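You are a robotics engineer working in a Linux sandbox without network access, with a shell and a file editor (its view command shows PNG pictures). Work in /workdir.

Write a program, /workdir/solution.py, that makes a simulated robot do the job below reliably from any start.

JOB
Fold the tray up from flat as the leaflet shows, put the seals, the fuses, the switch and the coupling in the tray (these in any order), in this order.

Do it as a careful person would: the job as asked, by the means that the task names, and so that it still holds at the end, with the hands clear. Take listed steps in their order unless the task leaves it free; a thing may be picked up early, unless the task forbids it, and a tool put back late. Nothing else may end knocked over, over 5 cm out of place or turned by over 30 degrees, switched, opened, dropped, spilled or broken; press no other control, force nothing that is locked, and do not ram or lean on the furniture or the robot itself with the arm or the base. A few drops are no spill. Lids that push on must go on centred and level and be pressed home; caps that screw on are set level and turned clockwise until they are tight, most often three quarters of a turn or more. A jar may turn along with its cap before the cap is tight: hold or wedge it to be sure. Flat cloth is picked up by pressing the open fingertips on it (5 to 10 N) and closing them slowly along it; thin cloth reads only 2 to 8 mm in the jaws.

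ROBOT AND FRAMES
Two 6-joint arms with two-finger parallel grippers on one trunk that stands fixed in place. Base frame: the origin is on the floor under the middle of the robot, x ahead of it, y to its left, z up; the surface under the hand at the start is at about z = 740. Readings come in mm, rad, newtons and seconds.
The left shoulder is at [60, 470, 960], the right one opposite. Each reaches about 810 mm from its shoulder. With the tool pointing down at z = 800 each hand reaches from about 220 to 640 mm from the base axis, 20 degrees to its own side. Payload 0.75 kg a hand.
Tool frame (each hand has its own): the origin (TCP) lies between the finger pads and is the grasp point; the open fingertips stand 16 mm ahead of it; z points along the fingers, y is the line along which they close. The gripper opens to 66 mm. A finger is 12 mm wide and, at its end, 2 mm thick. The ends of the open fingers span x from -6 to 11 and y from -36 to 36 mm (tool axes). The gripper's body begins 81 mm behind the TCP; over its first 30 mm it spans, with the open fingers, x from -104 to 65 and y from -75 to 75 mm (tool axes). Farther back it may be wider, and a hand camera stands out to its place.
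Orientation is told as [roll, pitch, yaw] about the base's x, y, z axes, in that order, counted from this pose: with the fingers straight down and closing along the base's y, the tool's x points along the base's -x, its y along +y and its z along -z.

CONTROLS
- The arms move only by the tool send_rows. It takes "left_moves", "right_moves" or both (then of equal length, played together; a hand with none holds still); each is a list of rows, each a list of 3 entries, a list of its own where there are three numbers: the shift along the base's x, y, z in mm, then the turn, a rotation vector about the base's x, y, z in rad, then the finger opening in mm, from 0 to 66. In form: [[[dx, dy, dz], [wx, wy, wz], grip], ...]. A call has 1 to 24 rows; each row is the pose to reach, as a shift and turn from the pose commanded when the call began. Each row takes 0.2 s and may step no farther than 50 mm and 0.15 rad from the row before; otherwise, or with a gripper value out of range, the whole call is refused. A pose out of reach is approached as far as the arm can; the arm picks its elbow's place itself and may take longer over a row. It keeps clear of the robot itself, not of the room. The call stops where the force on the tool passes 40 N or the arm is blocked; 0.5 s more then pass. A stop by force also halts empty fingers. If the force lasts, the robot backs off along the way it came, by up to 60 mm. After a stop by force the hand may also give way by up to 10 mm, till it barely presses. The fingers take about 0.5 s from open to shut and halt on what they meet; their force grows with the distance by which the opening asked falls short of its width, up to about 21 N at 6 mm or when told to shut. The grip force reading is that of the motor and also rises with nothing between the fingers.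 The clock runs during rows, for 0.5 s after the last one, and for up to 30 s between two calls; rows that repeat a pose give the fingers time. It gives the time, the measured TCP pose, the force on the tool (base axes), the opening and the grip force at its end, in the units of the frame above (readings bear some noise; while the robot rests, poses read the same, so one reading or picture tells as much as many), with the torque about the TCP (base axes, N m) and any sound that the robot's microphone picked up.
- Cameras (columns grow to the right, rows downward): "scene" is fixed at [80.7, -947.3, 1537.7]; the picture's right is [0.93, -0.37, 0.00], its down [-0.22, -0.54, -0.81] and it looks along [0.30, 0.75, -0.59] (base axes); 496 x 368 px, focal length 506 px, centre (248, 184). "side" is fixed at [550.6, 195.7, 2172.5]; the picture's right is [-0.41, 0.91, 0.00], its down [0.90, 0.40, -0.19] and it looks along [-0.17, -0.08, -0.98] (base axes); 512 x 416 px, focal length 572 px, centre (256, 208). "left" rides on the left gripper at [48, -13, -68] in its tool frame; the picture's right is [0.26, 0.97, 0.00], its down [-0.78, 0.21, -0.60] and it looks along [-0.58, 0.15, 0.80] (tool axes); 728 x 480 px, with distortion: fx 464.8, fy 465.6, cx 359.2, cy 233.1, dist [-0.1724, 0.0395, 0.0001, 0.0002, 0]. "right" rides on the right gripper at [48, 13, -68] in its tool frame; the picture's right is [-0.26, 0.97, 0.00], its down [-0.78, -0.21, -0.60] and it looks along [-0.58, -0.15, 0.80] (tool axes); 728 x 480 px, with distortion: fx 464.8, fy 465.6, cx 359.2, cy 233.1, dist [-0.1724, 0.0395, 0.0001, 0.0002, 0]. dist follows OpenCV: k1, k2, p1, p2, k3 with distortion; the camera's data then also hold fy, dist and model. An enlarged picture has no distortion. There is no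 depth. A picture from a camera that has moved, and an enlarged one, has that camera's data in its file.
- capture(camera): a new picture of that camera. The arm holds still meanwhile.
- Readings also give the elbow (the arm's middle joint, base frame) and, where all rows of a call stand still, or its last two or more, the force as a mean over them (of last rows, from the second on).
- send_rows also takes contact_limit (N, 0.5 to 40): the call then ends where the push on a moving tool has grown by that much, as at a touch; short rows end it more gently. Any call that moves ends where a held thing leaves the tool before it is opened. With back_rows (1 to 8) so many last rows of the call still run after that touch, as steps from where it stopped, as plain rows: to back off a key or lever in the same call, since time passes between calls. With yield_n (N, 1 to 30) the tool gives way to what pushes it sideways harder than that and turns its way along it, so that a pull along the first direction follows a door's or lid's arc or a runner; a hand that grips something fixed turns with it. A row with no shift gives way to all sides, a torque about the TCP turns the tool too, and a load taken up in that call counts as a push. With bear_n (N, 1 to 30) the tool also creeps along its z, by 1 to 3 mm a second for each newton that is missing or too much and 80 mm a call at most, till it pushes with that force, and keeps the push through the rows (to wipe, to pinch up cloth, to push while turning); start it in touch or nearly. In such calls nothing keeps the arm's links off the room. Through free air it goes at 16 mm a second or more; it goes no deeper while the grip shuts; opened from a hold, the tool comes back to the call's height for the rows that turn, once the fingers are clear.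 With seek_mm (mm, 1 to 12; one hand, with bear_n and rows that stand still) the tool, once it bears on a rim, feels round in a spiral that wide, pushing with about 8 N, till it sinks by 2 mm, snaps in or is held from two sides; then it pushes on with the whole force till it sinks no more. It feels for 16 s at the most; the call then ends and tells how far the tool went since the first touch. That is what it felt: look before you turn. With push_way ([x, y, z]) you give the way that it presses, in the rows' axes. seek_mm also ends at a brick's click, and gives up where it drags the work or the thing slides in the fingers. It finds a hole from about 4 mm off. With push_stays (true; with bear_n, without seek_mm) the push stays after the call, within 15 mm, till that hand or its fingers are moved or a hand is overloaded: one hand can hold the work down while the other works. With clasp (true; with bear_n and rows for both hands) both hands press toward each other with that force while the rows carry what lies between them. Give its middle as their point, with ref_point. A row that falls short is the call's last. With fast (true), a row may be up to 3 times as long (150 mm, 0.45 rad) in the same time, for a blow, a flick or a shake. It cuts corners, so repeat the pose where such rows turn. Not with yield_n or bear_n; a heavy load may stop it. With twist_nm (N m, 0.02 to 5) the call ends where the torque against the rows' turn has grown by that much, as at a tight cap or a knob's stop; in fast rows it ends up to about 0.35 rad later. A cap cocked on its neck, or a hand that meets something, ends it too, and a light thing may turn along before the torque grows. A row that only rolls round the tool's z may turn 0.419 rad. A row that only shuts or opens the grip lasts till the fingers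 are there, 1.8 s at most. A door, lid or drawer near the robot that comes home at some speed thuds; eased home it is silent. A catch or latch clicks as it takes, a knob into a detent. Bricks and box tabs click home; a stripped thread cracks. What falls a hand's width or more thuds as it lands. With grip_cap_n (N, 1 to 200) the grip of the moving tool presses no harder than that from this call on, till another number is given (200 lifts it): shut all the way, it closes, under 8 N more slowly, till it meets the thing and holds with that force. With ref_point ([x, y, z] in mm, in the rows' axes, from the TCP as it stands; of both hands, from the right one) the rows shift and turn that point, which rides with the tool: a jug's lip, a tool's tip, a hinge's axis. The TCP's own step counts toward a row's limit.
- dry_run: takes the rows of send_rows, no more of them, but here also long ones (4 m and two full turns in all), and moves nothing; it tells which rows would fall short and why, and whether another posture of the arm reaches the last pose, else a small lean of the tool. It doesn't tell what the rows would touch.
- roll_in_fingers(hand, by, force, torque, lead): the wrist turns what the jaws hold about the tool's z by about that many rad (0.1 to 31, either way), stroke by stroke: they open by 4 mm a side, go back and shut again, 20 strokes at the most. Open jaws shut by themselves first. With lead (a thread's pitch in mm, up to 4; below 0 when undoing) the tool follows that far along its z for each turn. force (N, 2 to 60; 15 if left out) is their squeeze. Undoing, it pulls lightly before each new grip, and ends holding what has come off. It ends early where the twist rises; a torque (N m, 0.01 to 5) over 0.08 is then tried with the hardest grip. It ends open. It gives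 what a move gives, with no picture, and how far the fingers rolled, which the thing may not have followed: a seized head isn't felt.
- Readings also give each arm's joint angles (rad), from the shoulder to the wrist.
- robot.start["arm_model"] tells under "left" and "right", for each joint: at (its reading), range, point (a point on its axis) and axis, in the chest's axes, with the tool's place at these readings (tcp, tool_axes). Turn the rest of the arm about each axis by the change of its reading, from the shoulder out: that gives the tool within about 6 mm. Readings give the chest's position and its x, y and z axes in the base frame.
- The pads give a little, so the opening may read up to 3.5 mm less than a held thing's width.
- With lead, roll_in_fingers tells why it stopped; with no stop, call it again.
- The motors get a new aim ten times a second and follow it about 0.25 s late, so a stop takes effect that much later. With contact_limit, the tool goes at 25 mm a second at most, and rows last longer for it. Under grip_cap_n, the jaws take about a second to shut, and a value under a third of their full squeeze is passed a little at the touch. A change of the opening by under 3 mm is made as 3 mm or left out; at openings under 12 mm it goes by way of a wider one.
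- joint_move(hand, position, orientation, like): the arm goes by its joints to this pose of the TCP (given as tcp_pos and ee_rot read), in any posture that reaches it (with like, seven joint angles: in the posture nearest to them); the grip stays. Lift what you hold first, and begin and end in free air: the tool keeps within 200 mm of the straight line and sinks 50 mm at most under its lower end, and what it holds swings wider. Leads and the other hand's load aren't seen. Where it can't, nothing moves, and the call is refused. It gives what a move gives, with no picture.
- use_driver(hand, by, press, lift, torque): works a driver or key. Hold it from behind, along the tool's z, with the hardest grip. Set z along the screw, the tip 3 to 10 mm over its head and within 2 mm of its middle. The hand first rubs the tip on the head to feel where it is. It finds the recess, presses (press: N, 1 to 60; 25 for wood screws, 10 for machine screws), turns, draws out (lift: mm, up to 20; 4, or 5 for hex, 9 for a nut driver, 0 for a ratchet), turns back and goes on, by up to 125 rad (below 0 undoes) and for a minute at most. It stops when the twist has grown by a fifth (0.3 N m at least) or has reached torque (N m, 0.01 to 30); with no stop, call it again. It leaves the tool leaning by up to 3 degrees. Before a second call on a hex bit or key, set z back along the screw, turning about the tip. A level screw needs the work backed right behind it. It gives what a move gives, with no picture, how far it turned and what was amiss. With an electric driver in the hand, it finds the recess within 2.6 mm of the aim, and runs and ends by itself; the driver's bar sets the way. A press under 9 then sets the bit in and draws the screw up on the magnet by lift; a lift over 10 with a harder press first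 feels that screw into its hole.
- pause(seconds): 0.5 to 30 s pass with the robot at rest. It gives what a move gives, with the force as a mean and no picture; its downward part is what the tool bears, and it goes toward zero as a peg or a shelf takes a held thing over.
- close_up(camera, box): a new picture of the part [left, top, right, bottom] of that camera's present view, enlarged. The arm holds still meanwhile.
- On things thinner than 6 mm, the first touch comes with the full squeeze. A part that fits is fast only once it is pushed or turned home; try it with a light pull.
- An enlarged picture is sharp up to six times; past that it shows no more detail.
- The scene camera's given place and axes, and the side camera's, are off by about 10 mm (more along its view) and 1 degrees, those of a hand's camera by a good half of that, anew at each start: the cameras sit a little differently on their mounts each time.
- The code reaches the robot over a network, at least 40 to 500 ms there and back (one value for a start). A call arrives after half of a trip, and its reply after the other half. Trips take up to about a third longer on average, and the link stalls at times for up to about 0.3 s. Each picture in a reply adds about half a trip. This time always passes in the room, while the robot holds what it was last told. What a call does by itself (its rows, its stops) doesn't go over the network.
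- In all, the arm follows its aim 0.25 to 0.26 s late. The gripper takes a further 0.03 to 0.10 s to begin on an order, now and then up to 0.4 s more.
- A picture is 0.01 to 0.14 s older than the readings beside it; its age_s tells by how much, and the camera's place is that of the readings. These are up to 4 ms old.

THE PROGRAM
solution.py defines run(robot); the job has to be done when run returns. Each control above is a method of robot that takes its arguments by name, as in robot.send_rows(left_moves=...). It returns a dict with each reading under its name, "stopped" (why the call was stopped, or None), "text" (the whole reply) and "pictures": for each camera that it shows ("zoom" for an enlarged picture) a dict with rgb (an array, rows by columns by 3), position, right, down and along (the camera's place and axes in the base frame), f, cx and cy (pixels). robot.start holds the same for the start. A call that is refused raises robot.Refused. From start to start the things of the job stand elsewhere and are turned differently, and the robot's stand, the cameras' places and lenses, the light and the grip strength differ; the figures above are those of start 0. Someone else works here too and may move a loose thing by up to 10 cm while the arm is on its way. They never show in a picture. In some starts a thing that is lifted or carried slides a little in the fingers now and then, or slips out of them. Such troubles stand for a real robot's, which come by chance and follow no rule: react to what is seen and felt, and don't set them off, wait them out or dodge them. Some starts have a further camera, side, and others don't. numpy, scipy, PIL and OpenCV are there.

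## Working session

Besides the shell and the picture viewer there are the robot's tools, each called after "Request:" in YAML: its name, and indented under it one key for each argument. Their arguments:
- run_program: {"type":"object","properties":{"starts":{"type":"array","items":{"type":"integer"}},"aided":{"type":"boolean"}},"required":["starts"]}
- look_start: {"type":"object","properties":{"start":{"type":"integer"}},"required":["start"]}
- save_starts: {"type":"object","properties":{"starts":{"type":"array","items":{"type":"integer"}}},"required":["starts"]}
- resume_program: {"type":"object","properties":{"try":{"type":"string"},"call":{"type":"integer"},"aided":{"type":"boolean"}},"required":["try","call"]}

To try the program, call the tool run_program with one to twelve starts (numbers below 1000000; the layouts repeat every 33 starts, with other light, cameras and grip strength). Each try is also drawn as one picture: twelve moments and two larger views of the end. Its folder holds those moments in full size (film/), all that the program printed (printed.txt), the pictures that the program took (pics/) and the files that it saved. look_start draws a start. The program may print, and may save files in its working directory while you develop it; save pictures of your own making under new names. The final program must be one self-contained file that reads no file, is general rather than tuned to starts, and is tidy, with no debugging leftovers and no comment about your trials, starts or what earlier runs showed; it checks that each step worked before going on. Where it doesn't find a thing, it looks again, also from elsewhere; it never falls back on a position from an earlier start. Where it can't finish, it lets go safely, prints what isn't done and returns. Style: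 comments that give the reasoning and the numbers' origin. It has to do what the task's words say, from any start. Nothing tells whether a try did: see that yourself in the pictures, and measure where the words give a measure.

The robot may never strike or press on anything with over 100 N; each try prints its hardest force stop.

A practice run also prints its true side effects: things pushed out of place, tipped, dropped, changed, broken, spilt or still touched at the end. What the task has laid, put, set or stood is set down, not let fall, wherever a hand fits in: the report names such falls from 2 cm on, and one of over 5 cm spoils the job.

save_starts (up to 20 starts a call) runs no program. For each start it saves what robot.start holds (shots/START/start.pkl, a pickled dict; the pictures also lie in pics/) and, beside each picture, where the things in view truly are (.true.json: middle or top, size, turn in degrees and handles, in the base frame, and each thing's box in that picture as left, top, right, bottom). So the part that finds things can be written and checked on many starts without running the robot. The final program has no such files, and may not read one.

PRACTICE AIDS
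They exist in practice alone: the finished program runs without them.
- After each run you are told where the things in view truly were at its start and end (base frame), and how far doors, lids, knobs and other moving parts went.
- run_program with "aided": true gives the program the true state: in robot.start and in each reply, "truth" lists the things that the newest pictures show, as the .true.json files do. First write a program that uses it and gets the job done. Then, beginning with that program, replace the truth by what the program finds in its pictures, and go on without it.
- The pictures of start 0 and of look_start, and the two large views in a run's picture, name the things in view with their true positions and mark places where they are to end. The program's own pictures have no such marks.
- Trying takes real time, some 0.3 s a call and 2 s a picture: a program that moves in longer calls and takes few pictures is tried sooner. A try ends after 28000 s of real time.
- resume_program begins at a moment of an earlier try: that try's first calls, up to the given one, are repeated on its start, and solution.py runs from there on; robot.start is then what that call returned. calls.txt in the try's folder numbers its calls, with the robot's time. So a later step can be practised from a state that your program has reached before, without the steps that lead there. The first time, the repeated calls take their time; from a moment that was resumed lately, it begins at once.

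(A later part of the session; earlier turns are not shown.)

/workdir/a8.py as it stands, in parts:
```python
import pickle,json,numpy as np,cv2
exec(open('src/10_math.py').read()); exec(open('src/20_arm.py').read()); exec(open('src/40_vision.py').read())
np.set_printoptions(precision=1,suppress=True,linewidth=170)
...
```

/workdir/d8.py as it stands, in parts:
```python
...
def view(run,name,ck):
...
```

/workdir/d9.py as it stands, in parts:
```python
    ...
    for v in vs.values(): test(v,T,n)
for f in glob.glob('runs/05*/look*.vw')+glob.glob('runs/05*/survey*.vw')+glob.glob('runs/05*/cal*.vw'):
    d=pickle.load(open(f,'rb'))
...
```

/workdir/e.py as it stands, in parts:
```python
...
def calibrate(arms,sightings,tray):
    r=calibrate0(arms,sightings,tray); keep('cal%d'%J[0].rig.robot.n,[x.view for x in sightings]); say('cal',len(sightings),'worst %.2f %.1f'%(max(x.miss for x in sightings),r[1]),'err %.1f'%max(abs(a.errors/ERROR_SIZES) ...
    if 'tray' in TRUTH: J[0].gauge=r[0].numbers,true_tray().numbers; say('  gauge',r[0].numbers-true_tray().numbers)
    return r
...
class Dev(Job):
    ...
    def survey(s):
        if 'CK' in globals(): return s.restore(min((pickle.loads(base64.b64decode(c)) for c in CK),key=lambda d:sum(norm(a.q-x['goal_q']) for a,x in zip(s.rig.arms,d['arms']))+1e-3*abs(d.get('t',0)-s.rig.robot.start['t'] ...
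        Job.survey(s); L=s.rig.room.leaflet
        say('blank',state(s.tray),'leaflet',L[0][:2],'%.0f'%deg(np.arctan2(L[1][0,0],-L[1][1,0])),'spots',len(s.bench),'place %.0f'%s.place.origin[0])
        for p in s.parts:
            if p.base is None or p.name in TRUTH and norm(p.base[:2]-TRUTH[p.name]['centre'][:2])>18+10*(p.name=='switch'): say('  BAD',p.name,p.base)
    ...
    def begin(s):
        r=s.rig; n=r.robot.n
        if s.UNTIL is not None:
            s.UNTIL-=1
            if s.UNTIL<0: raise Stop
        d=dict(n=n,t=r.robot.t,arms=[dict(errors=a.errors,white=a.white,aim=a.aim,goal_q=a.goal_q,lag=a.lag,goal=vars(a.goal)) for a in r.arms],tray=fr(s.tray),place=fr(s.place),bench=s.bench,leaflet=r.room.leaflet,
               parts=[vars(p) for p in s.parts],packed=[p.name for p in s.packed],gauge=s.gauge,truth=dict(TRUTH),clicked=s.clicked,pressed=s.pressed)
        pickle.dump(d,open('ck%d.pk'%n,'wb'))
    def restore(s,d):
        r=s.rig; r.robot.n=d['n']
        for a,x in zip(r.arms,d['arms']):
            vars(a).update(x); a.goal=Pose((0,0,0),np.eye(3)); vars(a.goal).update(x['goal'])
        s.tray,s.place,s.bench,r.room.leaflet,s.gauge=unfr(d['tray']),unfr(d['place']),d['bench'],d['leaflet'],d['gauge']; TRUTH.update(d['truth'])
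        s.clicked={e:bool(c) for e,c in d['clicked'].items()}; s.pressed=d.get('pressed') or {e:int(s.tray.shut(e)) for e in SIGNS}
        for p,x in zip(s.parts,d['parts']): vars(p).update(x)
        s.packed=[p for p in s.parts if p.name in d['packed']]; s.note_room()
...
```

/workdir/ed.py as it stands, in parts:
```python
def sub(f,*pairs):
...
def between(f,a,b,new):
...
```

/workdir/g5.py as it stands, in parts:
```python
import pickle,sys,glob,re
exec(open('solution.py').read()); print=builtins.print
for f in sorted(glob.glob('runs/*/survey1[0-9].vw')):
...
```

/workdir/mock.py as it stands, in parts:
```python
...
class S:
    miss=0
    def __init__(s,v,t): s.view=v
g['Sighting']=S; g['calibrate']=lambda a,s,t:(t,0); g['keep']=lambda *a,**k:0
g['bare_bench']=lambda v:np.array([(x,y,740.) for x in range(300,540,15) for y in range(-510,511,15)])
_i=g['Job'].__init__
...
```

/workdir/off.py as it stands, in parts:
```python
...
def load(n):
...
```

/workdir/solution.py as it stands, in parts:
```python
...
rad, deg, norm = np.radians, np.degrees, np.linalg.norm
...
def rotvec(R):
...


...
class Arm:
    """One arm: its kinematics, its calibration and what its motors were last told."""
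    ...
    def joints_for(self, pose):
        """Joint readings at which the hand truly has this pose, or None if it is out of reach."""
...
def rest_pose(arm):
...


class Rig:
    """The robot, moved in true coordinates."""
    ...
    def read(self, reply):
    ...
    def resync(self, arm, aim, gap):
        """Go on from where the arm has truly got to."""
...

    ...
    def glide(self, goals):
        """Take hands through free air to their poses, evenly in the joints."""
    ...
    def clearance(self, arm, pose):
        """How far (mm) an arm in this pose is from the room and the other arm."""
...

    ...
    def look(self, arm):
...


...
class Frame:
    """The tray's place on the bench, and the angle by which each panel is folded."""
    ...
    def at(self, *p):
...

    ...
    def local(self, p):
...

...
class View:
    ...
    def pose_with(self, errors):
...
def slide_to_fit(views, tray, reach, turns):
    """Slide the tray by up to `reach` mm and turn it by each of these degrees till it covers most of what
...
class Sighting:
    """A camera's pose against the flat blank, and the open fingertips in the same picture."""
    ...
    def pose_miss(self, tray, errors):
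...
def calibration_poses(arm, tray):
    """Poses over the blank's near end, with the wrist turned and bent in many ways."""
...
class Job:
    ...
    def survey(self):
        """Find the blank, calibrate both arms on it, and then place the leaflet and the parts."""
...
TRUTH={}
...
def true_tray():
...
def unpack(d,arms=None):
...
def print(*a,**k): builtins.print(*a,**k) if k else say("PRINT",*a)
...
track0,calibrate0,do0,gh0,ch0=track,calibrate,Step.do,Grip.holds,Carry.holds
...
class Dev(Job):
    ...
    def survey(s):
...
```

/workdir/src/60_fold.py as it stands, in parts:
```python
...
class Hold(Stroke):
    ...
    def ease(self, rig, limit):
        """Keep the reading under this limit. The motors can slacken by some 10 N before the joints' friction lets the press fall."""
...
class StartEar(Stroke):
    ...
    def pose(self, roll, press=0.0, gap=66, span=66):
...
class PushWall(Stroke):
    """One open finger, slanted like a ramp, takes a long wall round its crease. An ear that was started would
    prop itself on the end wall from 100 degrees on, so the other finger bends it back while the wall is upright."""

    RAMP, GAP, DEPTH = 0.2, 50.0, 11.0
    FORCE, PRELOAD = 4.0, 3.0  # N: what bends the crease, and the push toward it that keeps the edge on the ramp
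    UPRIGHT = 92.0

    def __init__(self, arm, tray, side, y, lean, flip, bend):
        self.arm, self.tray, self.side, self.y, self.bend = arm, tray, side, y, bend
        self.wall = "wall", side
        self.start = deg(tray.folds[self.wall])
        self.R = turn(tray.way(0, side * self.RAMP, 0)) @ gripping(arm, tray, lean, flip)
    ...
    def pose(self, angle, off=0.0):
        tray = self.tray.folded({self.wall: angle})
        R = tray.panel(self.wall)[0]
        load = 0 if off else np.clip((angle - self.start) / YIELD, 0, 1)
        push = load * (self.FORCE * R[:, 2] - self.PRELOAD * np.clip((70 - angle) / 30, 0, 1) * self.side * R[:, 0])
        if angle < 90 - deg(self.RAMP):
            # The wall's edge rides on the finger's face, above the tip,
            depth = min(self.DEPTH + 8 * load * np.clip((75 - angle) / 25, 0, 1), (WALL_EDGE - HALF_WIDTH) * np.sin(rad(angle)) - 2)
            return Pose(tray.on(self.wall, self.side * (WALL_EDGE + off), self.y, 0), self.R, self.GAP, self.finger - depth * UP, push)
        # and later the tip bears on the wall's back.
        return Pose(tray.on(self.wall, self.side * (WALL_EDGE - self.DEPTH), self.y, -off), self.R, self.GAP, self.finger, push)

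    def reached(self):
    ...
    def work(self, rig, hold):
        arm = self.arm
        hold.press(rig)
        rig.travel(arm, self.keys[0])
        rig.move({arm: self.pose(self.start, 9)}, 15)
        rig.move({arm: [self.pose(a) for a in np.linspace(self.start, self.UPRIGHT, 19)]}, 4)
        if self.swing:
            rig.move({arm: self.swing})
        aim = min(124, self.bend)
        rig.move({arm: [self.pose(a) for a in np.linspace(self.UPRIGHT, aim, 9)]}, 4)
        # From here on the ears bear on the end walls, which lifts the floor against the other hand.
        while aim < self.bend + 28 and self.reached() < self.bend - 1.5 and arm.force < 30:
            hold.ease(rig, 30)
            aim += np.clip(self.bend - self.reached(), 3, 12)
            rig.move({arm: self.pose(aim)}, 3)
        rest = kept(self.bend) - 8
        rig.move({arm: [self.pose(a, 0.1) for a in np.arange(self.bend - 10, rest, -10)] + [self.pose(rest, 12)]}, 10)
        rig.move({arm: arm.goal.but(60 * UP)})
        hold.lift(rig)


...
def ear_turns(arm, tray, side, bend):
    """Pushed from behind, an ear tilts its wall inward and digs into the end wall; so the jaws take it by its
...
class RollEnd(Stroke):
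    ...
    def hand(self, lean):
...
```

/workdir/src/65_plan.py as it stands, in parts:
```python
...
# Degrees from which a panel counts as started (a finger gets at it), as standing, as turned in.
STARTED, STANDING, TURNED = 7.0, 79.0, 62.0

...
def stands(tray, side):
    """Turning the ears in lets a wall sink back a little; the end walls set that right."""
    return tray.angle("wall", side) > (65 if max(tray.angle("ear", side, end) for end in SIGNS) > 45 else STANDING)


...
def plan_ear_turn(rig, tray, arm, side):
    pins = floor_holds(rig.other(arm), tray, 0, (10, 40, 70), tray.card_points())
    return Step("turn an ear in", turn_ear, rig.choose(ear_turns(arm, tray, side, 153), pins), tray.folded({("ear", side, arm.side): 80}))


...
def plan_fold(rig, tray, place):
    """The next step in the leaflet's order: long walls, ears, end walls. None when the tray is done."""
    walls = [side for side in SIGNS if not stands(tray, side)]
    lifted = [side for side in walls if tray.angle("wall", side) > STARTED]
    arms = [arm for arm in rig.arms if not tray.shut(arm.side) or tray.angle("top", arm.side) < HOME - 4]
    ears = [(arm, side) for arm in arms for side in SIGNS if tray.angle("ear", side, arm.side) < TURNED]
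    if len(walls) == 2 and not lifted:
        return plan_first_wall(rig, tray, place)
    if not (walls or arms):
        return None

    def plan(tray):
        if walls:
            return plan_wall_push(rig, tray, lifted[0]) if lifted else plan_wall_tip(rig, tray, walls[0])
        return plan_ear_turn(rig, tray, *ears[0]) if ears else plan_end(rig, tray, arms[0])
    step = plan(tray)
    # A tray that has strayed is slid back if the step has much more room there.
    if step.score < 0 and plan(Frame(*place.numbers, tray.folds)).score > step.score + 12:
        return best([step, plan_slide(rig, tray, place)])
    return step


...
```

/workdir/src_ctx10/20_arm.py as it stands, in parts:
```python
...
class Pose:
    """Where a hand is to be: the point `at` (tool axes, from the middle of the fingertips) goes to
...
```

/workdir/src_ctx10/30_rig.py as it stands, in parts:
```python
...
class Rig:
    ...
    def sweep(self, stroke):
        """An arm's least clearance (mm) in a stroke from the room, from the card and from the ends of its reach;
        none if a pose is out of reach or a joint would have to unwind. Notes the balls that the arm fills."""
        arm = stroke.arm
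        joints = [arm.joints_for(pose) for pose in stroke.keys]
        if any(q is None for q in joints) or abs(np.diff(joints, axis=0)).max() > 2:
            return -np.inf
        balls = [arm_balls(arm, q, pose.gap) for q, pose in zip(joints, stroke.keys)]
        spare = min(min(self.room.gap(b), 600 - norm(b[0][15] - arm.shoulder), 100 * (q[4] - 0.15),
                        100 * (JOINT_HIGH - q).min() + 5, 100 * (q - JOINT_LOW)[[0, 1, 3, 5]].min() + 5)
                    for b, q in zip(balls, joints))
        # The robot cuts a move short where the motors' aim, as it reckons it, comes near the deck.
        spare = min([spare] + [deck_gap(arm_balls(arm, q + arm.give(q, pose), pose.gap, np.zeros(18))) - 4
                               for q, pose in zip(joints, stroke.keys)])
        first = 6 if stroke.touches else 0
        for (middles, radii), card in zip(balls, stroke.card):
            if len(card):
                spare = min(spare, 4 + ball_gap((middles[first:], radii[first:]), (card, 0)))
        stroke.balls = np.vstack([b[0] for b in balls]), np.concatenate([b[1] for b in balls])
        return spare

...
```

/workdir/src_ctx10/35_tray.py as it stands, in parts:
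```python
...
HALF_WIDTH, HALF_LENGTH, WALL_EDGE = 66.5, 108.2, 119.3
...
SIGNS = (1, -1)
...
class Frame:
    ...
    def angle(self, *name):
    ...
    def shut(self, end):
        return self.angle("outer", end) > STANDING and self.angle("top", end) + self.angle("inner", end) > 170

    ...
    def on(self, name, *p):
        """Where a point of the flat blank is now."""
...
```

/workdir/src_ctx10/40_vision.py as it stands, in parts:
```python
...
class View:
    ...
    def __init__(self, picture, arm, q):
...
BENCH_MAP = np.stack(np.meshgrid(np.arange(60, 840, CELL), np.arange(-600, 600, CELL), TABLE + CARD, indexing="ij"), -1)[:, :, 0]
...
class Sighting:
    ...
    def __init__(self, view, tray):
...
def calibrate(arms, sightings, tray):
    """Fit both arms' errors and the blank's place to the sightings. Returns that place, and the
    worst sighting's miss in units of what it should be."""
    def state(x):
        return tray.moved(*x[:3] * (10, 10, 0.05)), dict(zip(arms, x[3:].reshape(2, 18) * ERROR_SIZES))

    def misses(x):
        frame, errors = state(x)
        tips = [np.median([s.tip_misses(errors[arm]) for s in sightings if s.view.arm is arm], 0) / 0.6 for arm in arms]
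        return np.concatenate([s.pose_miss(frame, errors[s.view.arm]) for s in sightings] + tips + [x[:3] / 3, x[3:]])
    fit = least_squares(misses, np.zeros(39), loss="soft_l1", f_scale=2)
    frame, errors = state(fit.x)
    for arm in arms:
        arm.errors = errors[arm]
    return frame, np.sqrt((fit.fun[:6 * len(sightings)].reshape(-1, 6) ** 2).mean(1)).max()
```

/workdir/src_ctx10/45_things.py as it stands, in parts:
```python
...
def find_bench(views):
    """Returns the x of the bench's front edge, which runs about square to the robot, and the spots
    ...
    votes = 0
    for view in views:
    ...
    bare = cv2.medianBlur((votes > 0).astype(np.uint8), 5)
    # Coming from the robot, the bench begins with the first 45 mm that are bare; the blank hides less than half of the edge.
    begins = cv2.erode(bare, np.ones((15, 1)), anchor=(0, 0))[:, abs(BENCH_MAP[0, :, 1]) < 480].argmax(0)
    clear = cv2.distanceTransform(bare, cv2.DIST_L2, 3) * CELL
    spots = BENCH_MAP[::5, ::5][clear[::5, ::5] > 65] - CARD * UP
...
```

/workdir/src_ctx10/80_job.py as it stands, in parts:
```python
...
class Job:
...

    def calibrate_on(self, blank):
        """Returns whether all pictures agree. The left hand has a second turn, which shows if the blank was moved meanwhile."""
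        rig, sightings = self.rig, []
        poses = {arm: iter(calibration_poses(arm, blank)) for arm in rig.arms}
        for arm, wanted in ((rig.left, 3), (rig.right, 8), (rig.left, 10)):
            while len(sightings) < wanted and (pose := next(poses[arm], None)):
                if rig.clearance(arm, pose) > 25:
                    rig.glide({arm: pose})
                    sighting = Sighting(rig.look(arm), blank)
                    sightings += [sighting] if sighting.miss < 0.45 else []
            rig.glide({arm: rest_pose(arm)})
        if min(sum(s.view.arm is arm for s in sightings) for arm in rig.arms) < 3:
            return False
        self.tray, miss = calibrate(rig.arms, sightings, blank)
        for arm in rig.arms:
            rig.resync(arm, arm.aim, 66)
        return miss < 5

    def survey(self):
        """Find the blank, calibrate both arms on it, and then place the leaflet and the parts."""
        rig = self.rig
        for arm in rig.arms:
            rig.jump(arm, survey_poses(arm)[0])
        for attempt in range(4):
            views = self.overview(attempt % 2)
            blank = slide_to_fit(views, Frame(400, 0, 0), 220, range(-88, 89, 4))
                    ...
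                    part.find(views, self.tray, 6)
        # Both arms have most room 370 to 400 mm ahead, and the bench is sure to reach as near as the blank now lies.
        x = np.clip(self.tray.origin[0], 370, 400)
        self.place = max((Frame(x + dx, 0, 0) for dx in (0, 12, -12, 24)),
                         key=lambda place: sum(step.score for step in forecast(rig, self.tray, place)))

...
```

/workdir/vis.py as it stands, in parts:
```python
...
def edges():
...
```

```bash
cd /workdir && python3 - <<'EOF'
from ed import *
sub('45_things.py','''    # Coming from the robot, the bench begins with the first 45 mm that are bare; the blank hides less than half of the edge.
    begins = cv2.erode(bare, np.ones((15, 1)), anchor=(0, 0))[:, abs(BENCH_MAP[0, :, 1]) < 480].argmax(0)
''','''    # Coming from the robot, to either side of its grey deck, the bench begins with the first 45 mm that are bare.
    begins = cv2.erode(bare, np.ones((15, 1)), anchor=(0, 0))[:, abs(abs(BENCH_MAP[0, :, 1]) - 390) < 90].argmax(0)
''')
sub('80_job.py','''        # Both arms have most room 370 to 400 mm ahead, and the bench is sure to reach as near as the blank now lies.
        x = np.clip(self.tray.origin[0], 370, 400)
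''','''        # Both arms have most room 370 to 400 mm ahead, but the near wall has to lie on the bench to be pinned.
        x = max(np.clip(self.tray.origin[0], 370, 400), rig.room.front + WALL_EDGE + 5)
''')
sub('30_rig.py','''        first = 6 if stroke.touches else 0
''','''        spare = min([spare] + [pose.point[0] - self.room.front - 15 for pose in stroke.keys if pose.push[2] < -10])
        first = 6 if stroke.touches else 0
''','''from the room, from the card and from the ends of its reach;
        none if''','''from the room, from the card, from the ends of its reach and,
        where it presses, from the bench's edge; none if''')
sub('60_fold.py','RAMP, GAP, DEPTH = 0.2, 50.0, 11.0','RAMP, GAP, DEPTH = 0.2, 50.0, 11.0',
'''        # and later the tip bears on the wall's back.
        return Pose(tray.on(self.wall, self.side * (WALL_EDGE - self.DEPTH), self.y, -off), self.R, self.GAP, self.finger, push)
''','''        # and later the tip bears on the wall's back, at last as far out as is safe, for the longer lever.
        depth = np.interp(angle, (100, 124), (self.DEPTH, 6))
        return Pose(tray.on(self.wall, self.side * (WALL_EDGE - depth), self.y, -off), self.R, self.GAP, self.finger, push)
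''','''        # From here on the ears bear on the end walls, which lifts the floor against the other hand.
        while aim < self.bend + 28 and self.reached() < self.bend - 1.5 and arm.force < 30:
            hold.ease(rig, 30)
            aim += np.clip(self.bend - self.reached(), 3, 12)
''','''        # From here on the ears bear on the end walls, and each degree asked for adds up to a newton to both hands' readings.
        while aim < self.bend + 32 and self.reached() < self.bend - 1.5 and arm.force < 34:
            hold.ease(rig, 30)
            aim += np.clip(min(self.bend - self.reached(), 35 - arm.force), 3, 12)
''')
sub('65_plan.py','STARTED, STANDING, TURNED = 7.0, 79.0, 62.0','STARTED, STANDING, TURNED = 7.0, 72.0, 62.0','(65 if max(','(STANDING - 10 if max(','ear_turns(arm, tray, side, 153)','ear_turns(arm, tray, side, 165)','{("ear", side, arm.side): 80}','{("ear", side, arm.side): 86}',
'''    if not (walls or arms):
        return None
''','''    if not (walls or arms):
        return None
    # The first end closes only if one wall is nearly upright and the other is held so. While pushing them on helps, it is done.
    low, high = sorted(SIGNS, key=lambda side: tray.angle("wall", side))
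    if not walls and len(ears) == 4 and not rig.doubt:
        walls = lifted = [side for side, least in ((high, 84), (low, 79)) if tray.angle("wall", side) < least]
''')
sub('35_tray.py','self.angle("outer", end) > STANDING and','self.angle("outer", end) > 79 and')
sub('/workdir/e.py',"leaflet=r.room.leaflet,","leaflet=r.room.leaflet,front=r.room.front,","TRUTH.update(d['truth'])","TRUTH.update(d['truth']); r.room.front=d.get('front',0)","'spots',len(s.bench),","'spots',len(s.bench),'front',s.rig.room.front,")
sub('/workdir/mock.py',"g['bare_bench']=lambda v:np.array([(x,y,740.) for x in range(300,540,15) for y in range(-510,511,15)])","FR=305 if N in(8,13,14,16) else 200\ng['find_bench']=lambda v:(FR,np.array([(x,y,740.) for x in range(FR+75,540,15) for y in range(-510,511,15)]))")
EOF
sh b.sh; python3 g5.py 2>&1 | cut -c1-24 | awk '!s[$1]++' | tr '\n' ';'; nproc; for n in 8 13 14 16; do (python3 mock.py $n | grep -v heard | grep -v '^    ' > /tmp/m$n.txt) & done; wait; cat /tmp/m8.txt; for n in 13 14 16; do grep -E "blank|PRINT|FAIL|undone" /tmp/m$n.txt; done
```

```text
20 53 True 201.0 [201 20;28 61 True 174.0 [168 17;31 64 True 243.0 [243 24;14 14 True 297.0 [306 30;2 2 True 246.0 [252 252 ;24 24 True 246.0 [246 24;3 3 True 249.0 [249 249 ;4 37 True 204.0 [204 204;26 59 True 174.0 [177 17;5 38 True 207.0 [207 207;6 39 True 243.0 [246 246;7 40 True 249.0 [249 249;8 41 True 297.0 [303 303;2
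   overview 0
blank 437.0 -8.0 -20.0  leaflet [663. -50.] -14 spots 759 front 305 place 417
40 move coupling [ 412. -318.  740.] -> [ 500. -360.  740.]
52 move switch [369. 259. 740.] -> [380. 465. 740.]
64 move fuses [ 518. -246.  740.] -> [ 515. -450.  740.]
76 lift an ear l 20
91 slide the tray within reach l 20
108 lift a long wall l 3
133 stand a long wall up l -0
155 lift a long wall l -8
176 stand a long wall up l 2
199 turn an ear in l -2
223 turn an ear in l -3
247 turn an ear in r -2
271 turn an ear in r -7
295 lift an end wall r -7
316 roll an end wall over the ears l 5
334 press an end wall home l 20
344 lift an end wall l -7
365 roll an end wall over the ears r 6
383 press an end wall home r 20
393 move switch [380. 465. 740.] -> [417.   6. 743.]
410 move seals [487. 282. 740.] -> [417.  54. 743.]
426 move fuses [ 515. -450.  740.] -> [442. -54. 743.]
443 move coupling [ 500. -360.  740.] -> [388. -54. 743.]
undone [] calls 460 t 1048 real 86
8 mock ok: calls 461 t 1048
blank 477.0 62.0 6.0  leaflet [741. 195.] -12 spots 759 front 305 place 417
undone [] calls 423 t 982 real 78
blank 451.0 -55.0 9.0  leaflet [ 679. -140.] 2 spots 759 front 305 place 417
undone [] calls 432 t 997 real 80
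blank 460.0 -21.0 5.0  leaflet [719. 210.] -17 spots 759 front 305 place 417
undone [] calls 436 t 998 real 81
```

```bash
cd /workdir && head -16 runs/073_start38/log.txt | cut -c1-150; ls runs/073_start38/cal* runs/073_start41/cal*; cat > g6.py <<'EOF'
import pickle,sys,glob,re
exec(open('solution.py').read()); print=builtins.print
for f in sys.argv[1:]:
    d=pickle.load(open(f,'rb')); TRUTH.update(d['truth'])
    arms={h:Arm(h) for h in('left','right')}
    for v in d['views']: v['errors']=np.zeros(18)
    views=[unpack(v,arms) for v in d['views']]
    sv=sorted(glob.glob(f[:f.rindex('/')]+'/survey*.vw'),key=lambda f:int(re.findall(r'survey(\d+)',f)[0]))
    n=int(re.findall(r'cal(\d+)',f)[0]); sv=[x for x in sv if int(re.findall(r'survey(\d+)',x)[0])<n][-1]
    s=pickle.load(open(sv,'rb'))
    for v in s['views']: v['errors']=np.zeros(18)
    blank=slide_to_fit([unpack(v,arms) for v in s['views']], Frame(400, 0, 0), 220, range(-88, 89, 4))
    S=[Sighting(v,blank) for v in views]
    t,m=calibrate0(tuple(arms.values()),S,blank)
    print(f,'blank',blank.numbers,'true',true_tray().numbers,'fit',t.numbers,'miss %.1f'%m)
    for x in S:
        place,axes=x.view.pose_with(x.view.arm.errors)
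        print('  ',x.view.arm.name[0],'%.2f'%x.miss,x.pose_miss(t,x.view.arm.errors),t.local(place)-x.place)
EOF
python3 g6.py runs/073_start38/cal*.vw runs/073_start41/cal*.vw 2>&1 | cut -c1-150
```

```text
   overview 0
cal 10 worst 0.34 15.7 err 3.8
  gauge [ 6.4 -0.5 -0. ]
   overview 1
cal 10 worst 0.44 15.9 err 3.8
  gauge [ 6.2 -0.1 -0. ]
   overview 0
cal 10 worst 0.36 15.5 err 3.8
  gauge [ 6.8 -0.2 -0. ]
   overview 1
cal 10 worst 0.23 1.9 err 3.8
  gauge [ 6.2 -0.4 -0. ]
blank 417.2 -79.4 -0.4  leaflet [ 632. -205.] -2 spots 378 place 400
156 move fuses [ 552. -260.  740.] -> [ 525. -375.  740.]
172 move seals [320. 185. 740.] -> [285. 345. 740.]
188 move switch [497. 155. 740.] -> [525. 405. 740.]
runs/073_start38/cal116.vw
runs/073_start38/cal156.vw
runs/073_start38/cal40.vw
runs/073_start38/cal78.vw
runs/073_start38/calls.txt
runs/073_start41/cal46.vw
runs/073_start41/cal84.vw
runs/073_start41/calls.txt
runs/073_start38/cal116.vw blank [418.  -84.    0.1] true [411. -79.   0.] fit [417.8 -79.2  -0. ] miss 15.5
   l 0.21 [ 1.6  1.   0.6  0.8  1.3 -0.6] [1.1 0.2 0.4]
   l 0.18 [ 0.8 -0.2 -0.4 -0.1  0.1  0.4] [ 0.3 -0.1 -0.1]
   l 0.16 [-0.3 -2.  -0.2  0.7  0.3  0.6] [ 0.2 -1.2  0.2]
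   r 0.23 [-0.3 -0.  -0.3  0.2  0.4  0.6] [-0.  -0.  -0.1]
   r 0.20 [-0.1 -0.1  0.1 -0.5 -0.   0.1] [-0.  -0.   0.1]
   r 0.15 [ 0.4 -0.4  0.8  0.3  0.7 -0.8] [0.6 0.1 0.8]
   r 0.20 [ 0.  -0.1 -0.4  0.1 -0.3  0.3] [ 0.  -0.  -0.2]
   r 0.16 [-0.1  0.6  0.  -0.1 -0.9 -0.5] [-0.7  0.4 -0.1]
   l 0.36 [-3.7 26.8 23.2 -0.4 12.7  1.9] [-30.3  67.   37.8]
   l 0.18 [-0.6  0.   0.3  0.2 -0.8  0.1] [-0.8 -0.2 -0.1]
runs/073_start38/cal156.vw blank [415.  -75.    0.1] true [411. -79.   0.] fit [417.2 -79.4  -0. ] miss 1.9
   l 0.22 [ 1.4  1.5  0.1  0.6  1.  -0.6] [1.  0.5 0.2]
   l 0.18 [-0.3  0.6 -1.5 -0.5  0.   0.7] [-0.1  0.2 -0.6]
   l 0.15 [-1.9 -3.5 -0.3  1.4  0.3  1.1] [-0.4 -2.1  0.1]
   r 0.23 [-1.  -0.4 -0.5  0.4  0.4  0.4] [-0.3 -0.2 -0.2]
   r 0.22 [-0.1 -0.3 -0.1 -0.6  0.1  0.5] [ 0.  -0.1  0. ]
   r 0.17 [ 1.1 -0.1  0.7  0.4  0.8 -0.7] [0.9 0.2 0.9]
   r 0.18 [-0.1 -0.3 -0.1  0.5 -0.1 -0.1] [-0.  -0.1 -0.1]
   r 0.18 [-0.   1.5  0.4 -0.7 -1.6 -0.3] [-1.3  0.9 -0.1]
   l 0.17 [-1.4 -0.2 -0.4  0.2 -1.4  0.3] [-1.5 -0.2 -0.5]
   l 0.22 [ 4.  -0.6  1.5  0.6  0.9 -0.7] [ 2.1 -0.4  0.5]
runs/073_start38/cal40.vw blank [418.  -84.    0.1] true [411. -79.   0.] fit [417.4 -79.5  -0. ] miss 15.7
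   l 0.21 [ 2.1  0.6  0.1  0.6  1.3 -1.1] [1.4 0.2 0.2]
   l 0.20 [ 0.5  0.4 -0.3 -0.3  0.3  0.4] [ 0.2  0.1 -0.1]
   l 0.15 [-0.4 -2.5 -0.3  0.5  0.2  1.1] [ 0.2 -1.5  0.1]
   r 0.24 [-0.   0.1  0.   0.2  0.7  0.5] [ 0.2  0.  -0. ]
   r 0.19 [-0.  -0.3 -0.  -0.3 -0.   0.6] [ 0.  -0.1  0. ]
   r 0.17 [ 0.2 -0.1  0.2  0.3  0.6 -0.5] [0.4 0.1 0.4]
   r 0.22 [-0.4 -0.2 -0.4  0.3 -0.3 -0. ] [-0.2 -0.  -0.2]
   r 0.17 [ 0.3  0.6  0.3 -0.4 -1.  -0.8] [-0.7  0.5  0. ]
   l 0.34 [-1.5 26.7 24.4 -0.3 12.5  2.6] [-32.3  65.8  38.9]
   l 0.18 [-0.6 -0.2  0.7  0.6 -0.9  0.6] [-0.9 -0.5  0.2]
runs/073_start38/cal78.vw blank [415.  -75.    0.1] true [411. -79.   0.] fit [417.2 -79.1  -0. ] miss 15.9
   l 0.23 [ 2.3  0.5  0.8  1.   1.7 -0.6] [ 1.6 -0.   0.5]
   l 0.19 [ 0.5  0.2 -1.  -0.2  0.1  0.5] [ 0.2  0.1 -0.4]
   l 0.16 [-0.4 -3.1 -0.3  0.8  0.2  0.8] [ 0.1 -1.7  0. ]
   r 0.24 [-0.3  0.1  0.1  0.2  0.2  0.8] [-0.1  0.   0. ]
   r 0.23 [-0.1 -0.5 -0.1 -0.1  0.1  0.4] [ 0.  -0.2 -0. ]
   r 0.16 [ 0.4 -0.1  0.3  0.5  0.7 -0.8] [0.6 0.2 0.7]
   r 0.18 [-0.3  0.  -0.1  0.   0.   0. ] [-0.1  0.  -0. ]
   r 0.18 [ 0.2  0.6  0.  -0.3 -1.4 -0.6] [-1.1  0.6 -0.2]
   l 0.44 [-1.8 29.3 22.4 -1.  11.9  1.5] [-27.2  67.8  34.3]
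   l 0.18 [-0.7  0.2  0.6  0.5 -0.7 -0.1] [-0.8 -0.1  0.1]
runs/073_start41/cal46.vw blank [439.  -18.   -0.6] true [437.   -8.   -0.3] fit [436.3  -3.5  -0.3] miss 49.4
   l 0.17 [ 0.  -0.1 -0.2 -0.2 -1.2  0.2] [-0.8 -0.  -0.2]
   l 0.14 [-0.1 -0.1 -0.6 -0.9 -0.3 -0.5] [ 0.   0.  -0.3]
   l 0.16 [ 0.8 -2.2 -0.   1.1  0.2  0.9] [ 1.  -1.6 -0. ]
   r 0.24 [ 0.4 -1.   0.1 -0.3 -0.1  0.3] [ 0.2 -0.3  0.1]
   r 0.12 [-2.9  1.1  0.4 -0.6  0.5 -0.9] [-0.9  0.8  0.6]
   r 0.15 [ 1.3  1.3  0.5 -0.2  1.1  0.3] [1.  0.6 0.1]
   r 0.16 [ 0.9 -0.4 -0.8 -0.3 -0.  -0.1] [ 0.3 -0.1 -0.3]
   r 0.18 [-0.5 -0.6 -0.6  0.1 -0.1 -0.5] [-0.3 -0.2 -0.3]
   l 0.22 [-61.2  94.8 -29.1  -7.2  32.3  -0.7] [ 45.4  12.6 104.1]
   l 0.12 [-0.6 -0.9  1.7 -0.1 -0.4  0.1] [-0.7 -0.5  0.6]
runs/073_start41/cal84.vw blank [436.  -18.   -0.4] true [437.   -8.   -0.3] fit [435.9  -2.7  -0.3] miss 1.1
   l 0.18 [-0.2  1.2  0.2  0.1 -0.7 -0.5] [-0.3  0.5 -0. ]
   l 0.15 [ 1.   0.2 -0.5 -0.2  0.7  0.2] [ 0.5  0.1 -0.1]
   l 0.13 [-0.1 -2.4 -0.1  0.9  0.4  0.4] [ 0.5 -1.5  0.1]
   r 0.24 [ 0.9 -0.1  0.2 -0.4  0.7  0.4] [ 0.6 -0.   0.1]
   r 0.17 [ 0.   0.1 -0.6  0.3 -0.5  0.1] [-0.   0.  -0.2]
   r 0.11 [-0.7  0.8  0.9 -0.3  0.3 -0.4] [-0.1  0.5  0.6]
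   r 0.17 [ 0.6 -0.5 -1.1  0.2  0.5 -0.2] [ 0.3 -0.2 -0.4]
   r 0.15 [-0.7 -0.2  0.3 -0.7 -0.5 -0.5] [-0.7  0.1  0.1]
   l 0.15 [-0.6  0.4 -0.2  0.   1.   0.4] [-0.1  0.2  0.1]
   l 0.13 [-0.1 -0.2  1.  -0.1 -0.3 -0.3] [-0.4  0.1  0.4]
```

```bash
cd /workdir && cat > g7.py <<'EOF'
import pickle,sys,glob,re
exec(open('solution.py').read()); print=builtins.print
for f in sys.argv[1:]:
    d=pickle.load(open(f,'rb')); TRUTH.update(d['truth'])
    arms={h:Arm(h) for h in('left','right')}
    for v in d['views']: v['errors']=np.zeros(18)
    views=[unpack(v,arms) for v in d['views']]
    blank=true_tray()
    S=[Sighting(v,blank) for v in views]
    print(f[5:],' '.join('%s%.0f/%.0f'%(x.view.arm.name[0],norm(x.place-blank.local(x.view.place)),deg(norm(rotvec(x.axes@(blank.R.T@x.view.axes).T)))) for x in S if x.miss<9))
EOF
python3 g7.py $(ls runs/07*/cal*.vw runs/06*/cal*.vw | head -24) 2>&1 | cut -c1-150
```

```text
064_start14/cal39.vw l16/2 l17/2 l24/2 r3/4 r1/5 r2/4 r1/5 r4/4 l19/2 l19/2
064_start2/cal39.vw l18/3 l17/3 l13/2 r14/5 r14/5 r13/5 r14/6 r14/5 l15/2 l17/3
064_start24/cal40.vw l5/2 l6/2 l8/1 r10/7 r179/18 r7/6 r4/6 r7/7 l5/2 l7/2
064_start3/cal40.vw l15/1 l15/1 l8/2 r6/2 r6/2 r13/2 r8/2 r8/2 l14/1 l13/1
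065_start35/cal39.vw l12/3 l14/3 l18/3 r12/6 r12/6 r10/6 r11/6 r11/6 l16/2 l14/3
065_start36/cal40.vw l21/1 l21/1 l17/1 r9/2 r7/2 r11/2 r8/2 r7/3 l21/1 l22/1
065_start37/cal40.vw l9/3 l8/4 l13/4 r12/3 r11/4 r8/4 r11/4 r10/3 l9/3 l8/4
065_start47/cal39.vw l9/3 l8/3 l7/2 r9/4 r9/4 r10/4 r9/4 r10/4 l7/3 l9/3
065_start57/cal40.vw l3/2 l3/2 l7/2 r11/6 r10/6 r8/6 r9/6 r11/6 l3/2 l4/2
065_start59/cal39.vw l8/5 l5/6 l6/5 r8/2 r9/2 r13/2 r10/2 r10/2 l3/6 l6/5
073_start35/cal39.vw l12/3 l14/3 l18/3 r12/6 r12/6 r10/6 r11/6 r11/6 l17/2 l13/4
073_start36/cal40.vw l21/1 l21/1 l17/2 r9/2 r8/2 r11/2 r8/2 r7/3 l21/1 l22/1
073_start38/cal116.vw l5/5 l4/6 l6/5 r13/5 r15/5 r15/4 r16/4 r14/5 l4/6 l2/5
073_start38/cal156.vw l5/5 l4/6 l6/5 r13/5 r15/5 r16/4 r16/4 r15/5 l2/5 l6/5
073_start38/cal40.vw l5/5 l4/6 l6/5 r13/5 r15/5 r15/4 r16/4 r15/5 l4/6 l2/5
073_start38/cal78.vw l5/5 l4/6 l6/5 r13/5 r15/5 r16/4 r16/4 r14/5 l5/6 l2/5
073_start39/cal41.vw l12/2 l10/2 l6/3 r10/4 r7/3 r6/4 r7/4 r8/4 l10/2 l12/2
073_start40/cal39.vw l11/3 l11/3 l18/3 r13/2 r11/2 r13/2 r12/1 r13/3 l13/3 l12/3
073_start41/cal46.vw l9/5 l7/6 l6/5 r7/7 r6/7 r8/7 r8/7 r8/7 l6/6 l7/5
073_start41/cal84.vw l10/5 l8/6 l5/6 r8/7 r8/7 r6/7 r7/8 r6/7 l6/6 l8/5
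073_start47/cal39.vw l9/3 l8/3 l7/2 r9/4 r9/4 r10/4 r9/4 r10/4 l8/3 l10/3
073_start57/cal40.vw l3/2 l3/2 l7/2 r11/6 r178/18 r9/6 r9/6 r11/6 l3/2 l4/2
```

```bash
cd /workdir && python3 - <<'EOF'
from ed import *
between('80_job.py','    def calibrate_on(self, blank):','    def survey(self):','''    def calibrate_on(self, blank):
        """Returns whether the pictures agree. The left hand has a second turn, which shows if the blank was moved meanwhile."""
        rig, sightings = self.rig, []
        poses = {arm: iter(calibration_poses(arm, blank)) for arm in rig.arms}
        for arm, wanted in ((rig.left, 3), (rig.right, 8), (rig.left, 10)):
            had = len(sightings)
            while len(sightings) < wanted and (pose := next(poses[arm], None)):
                if rig.clearance(arm, pose) > 25:
                    rig.glide({arm: pose})
                    sighting = Sighting(rig.look(arm), blank)
                    # A camera is within 25 mm of its reading; a fit that is much farther off has found the wrong edges.
                    if sighting.miss < 0.45 and norm(blank.at(sighting.place) - sighting.view.place) < 55:
                        sightings.append(sighting)
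            rig.glide({arm: rest_pose(arm)})
            if 2 * (len(sightings) - had) < wanted - had:
                return False
        self.tray, misses = calibrate(rig.arms, sightings, blank)
        if misses.max() > 5:
            del sightings[misses.argmax()]
            self.tray, misses = calibrate(rig.arms, sightings, blank)
        for arm in rig.arms:
            rig.resync(arm, arm.aim, 66)
        return misses.max() < 5

''')
sub('40_vision.py','''Returns that place, and the
    worst sighting's miss in units of what it should be."""''','''Returns that place, and
    each sighting's miss in units of what it should be."""''',".reshape(-1, 6) ** 2).mean(1)).max()",".reshape(-1, 6) ** 2).mean(1))")
sub('/workdir/e.py',"max(x.miss for x in sightings),r[1])","max(x.miss for x in sightings),r[1].max())")
sub('/workdir/mock.py',"def __init__(s,v,t): s.view=v","def __init__(s,v,t): s.view=v; s.place=t.local(v.place)","lambda a,s,t:(t,0)","lambda a,s,t:(t,np.zeros(1))")
EOF
sh b.sh; cat > g8.py <<'EOF'
import pickle,sys,glob,re
exec(open('solution.py').read()); print=builtins.print
TT=pickle.load(open('truth33.pkl','rb')); L=pickle.load(open('leaf33.pkl','rb'))
class R: pass
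for n in range(33):
    TRUTH.update(TT[n]); r=R(); r.start=pickle.load(open('shots/%d/start.pkl'%n,'rb')); rig=Rig(r); rig.room.leaflet=L[n]
    for a in rig.arms: a.goal=rest_pose(a); a.goal_q=a.joints_for(a.goal)
    t=true_tray()
    print(n,[''.join('x.'[int(rig.clearance(a,p)<=25)] for p in calibration_poses(a,t)) for a in rig.arms],end='; ')
EOF
python3 g8.py
```

```text
0 ['xxxxxxxx', 'xxxxxxxx']; 1 ['xxxxxxxx', 'xxxxxxxx']; 2 ['xxxxxxxx', 'xxxxxxxx']; 3 ['xxxxx.xx', 'xxxxxxxx']; 4 ['xxx.xxxx', 'xxxxxxxx']; 5 ['xxxxxxxx', 'xxxxxxxx']; 6 ['xxxx..xx', 'xxxxxxxx']; 7 ['xxxxxxxx', 'xxxxxxxx']; 8 ['xxxxxxxx', 'xxxxxxxx']; 9 ['xxxxxxxx', 'xxxxxxxx']; 10 ['xxxxxxxx', 'xxxxxxxx']; 11 ['xxxxxxxx', 'xxx.xxxx']; 12 ['xxxxxxxx', 'xxxxxxxx']; 13 ['xxxxxxxx', 'xxxxxxxx']; 14 ['xxxxxxxx', 'xxxxxxxx']; 15 ['xxxxxxxx', 'xxxxxxxx']; 16 ['xxxxxxxx', 'xxxxxxxx']; 17 ['xxxxxxxx', 'xxxxxxxx']; 18 ['xxxxxxxx', 'xxxxxxxx']; 19 ['xxxxxxxx', 'xxxxxxxx']; 20 ['xxxxxxxx', 'xxx.xxxx']; 21 ['xxxxx.xx', 'xxxxxxxx']; 22 ['xxxxxxxx', 'xxxxxxxx']; 23 ['xxxxxxxx', 'xxxxxxxx']; 24 ['xxxxxxxx', 'xxxxxxxx']; 25 ['xxxxxxxx', 'xxxxxxxx']; 26 ['xxxxxxxx', 'xxxxxxxx']; 27 ['xxxxxxxx', 'xxxxxxxx']; 28 ['xxx.xxxx', 'xxx.xxxx']; 29 ['xxxxxxxx', 'xxxxxxxx']; 30 ['xxx.xxxx', 'xxxxxxxx']; 31 ['xxxx..xx', 'xxxxxxxx']; 32 ['xxxxxxxx', 'xxx.xxxx']; 
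```

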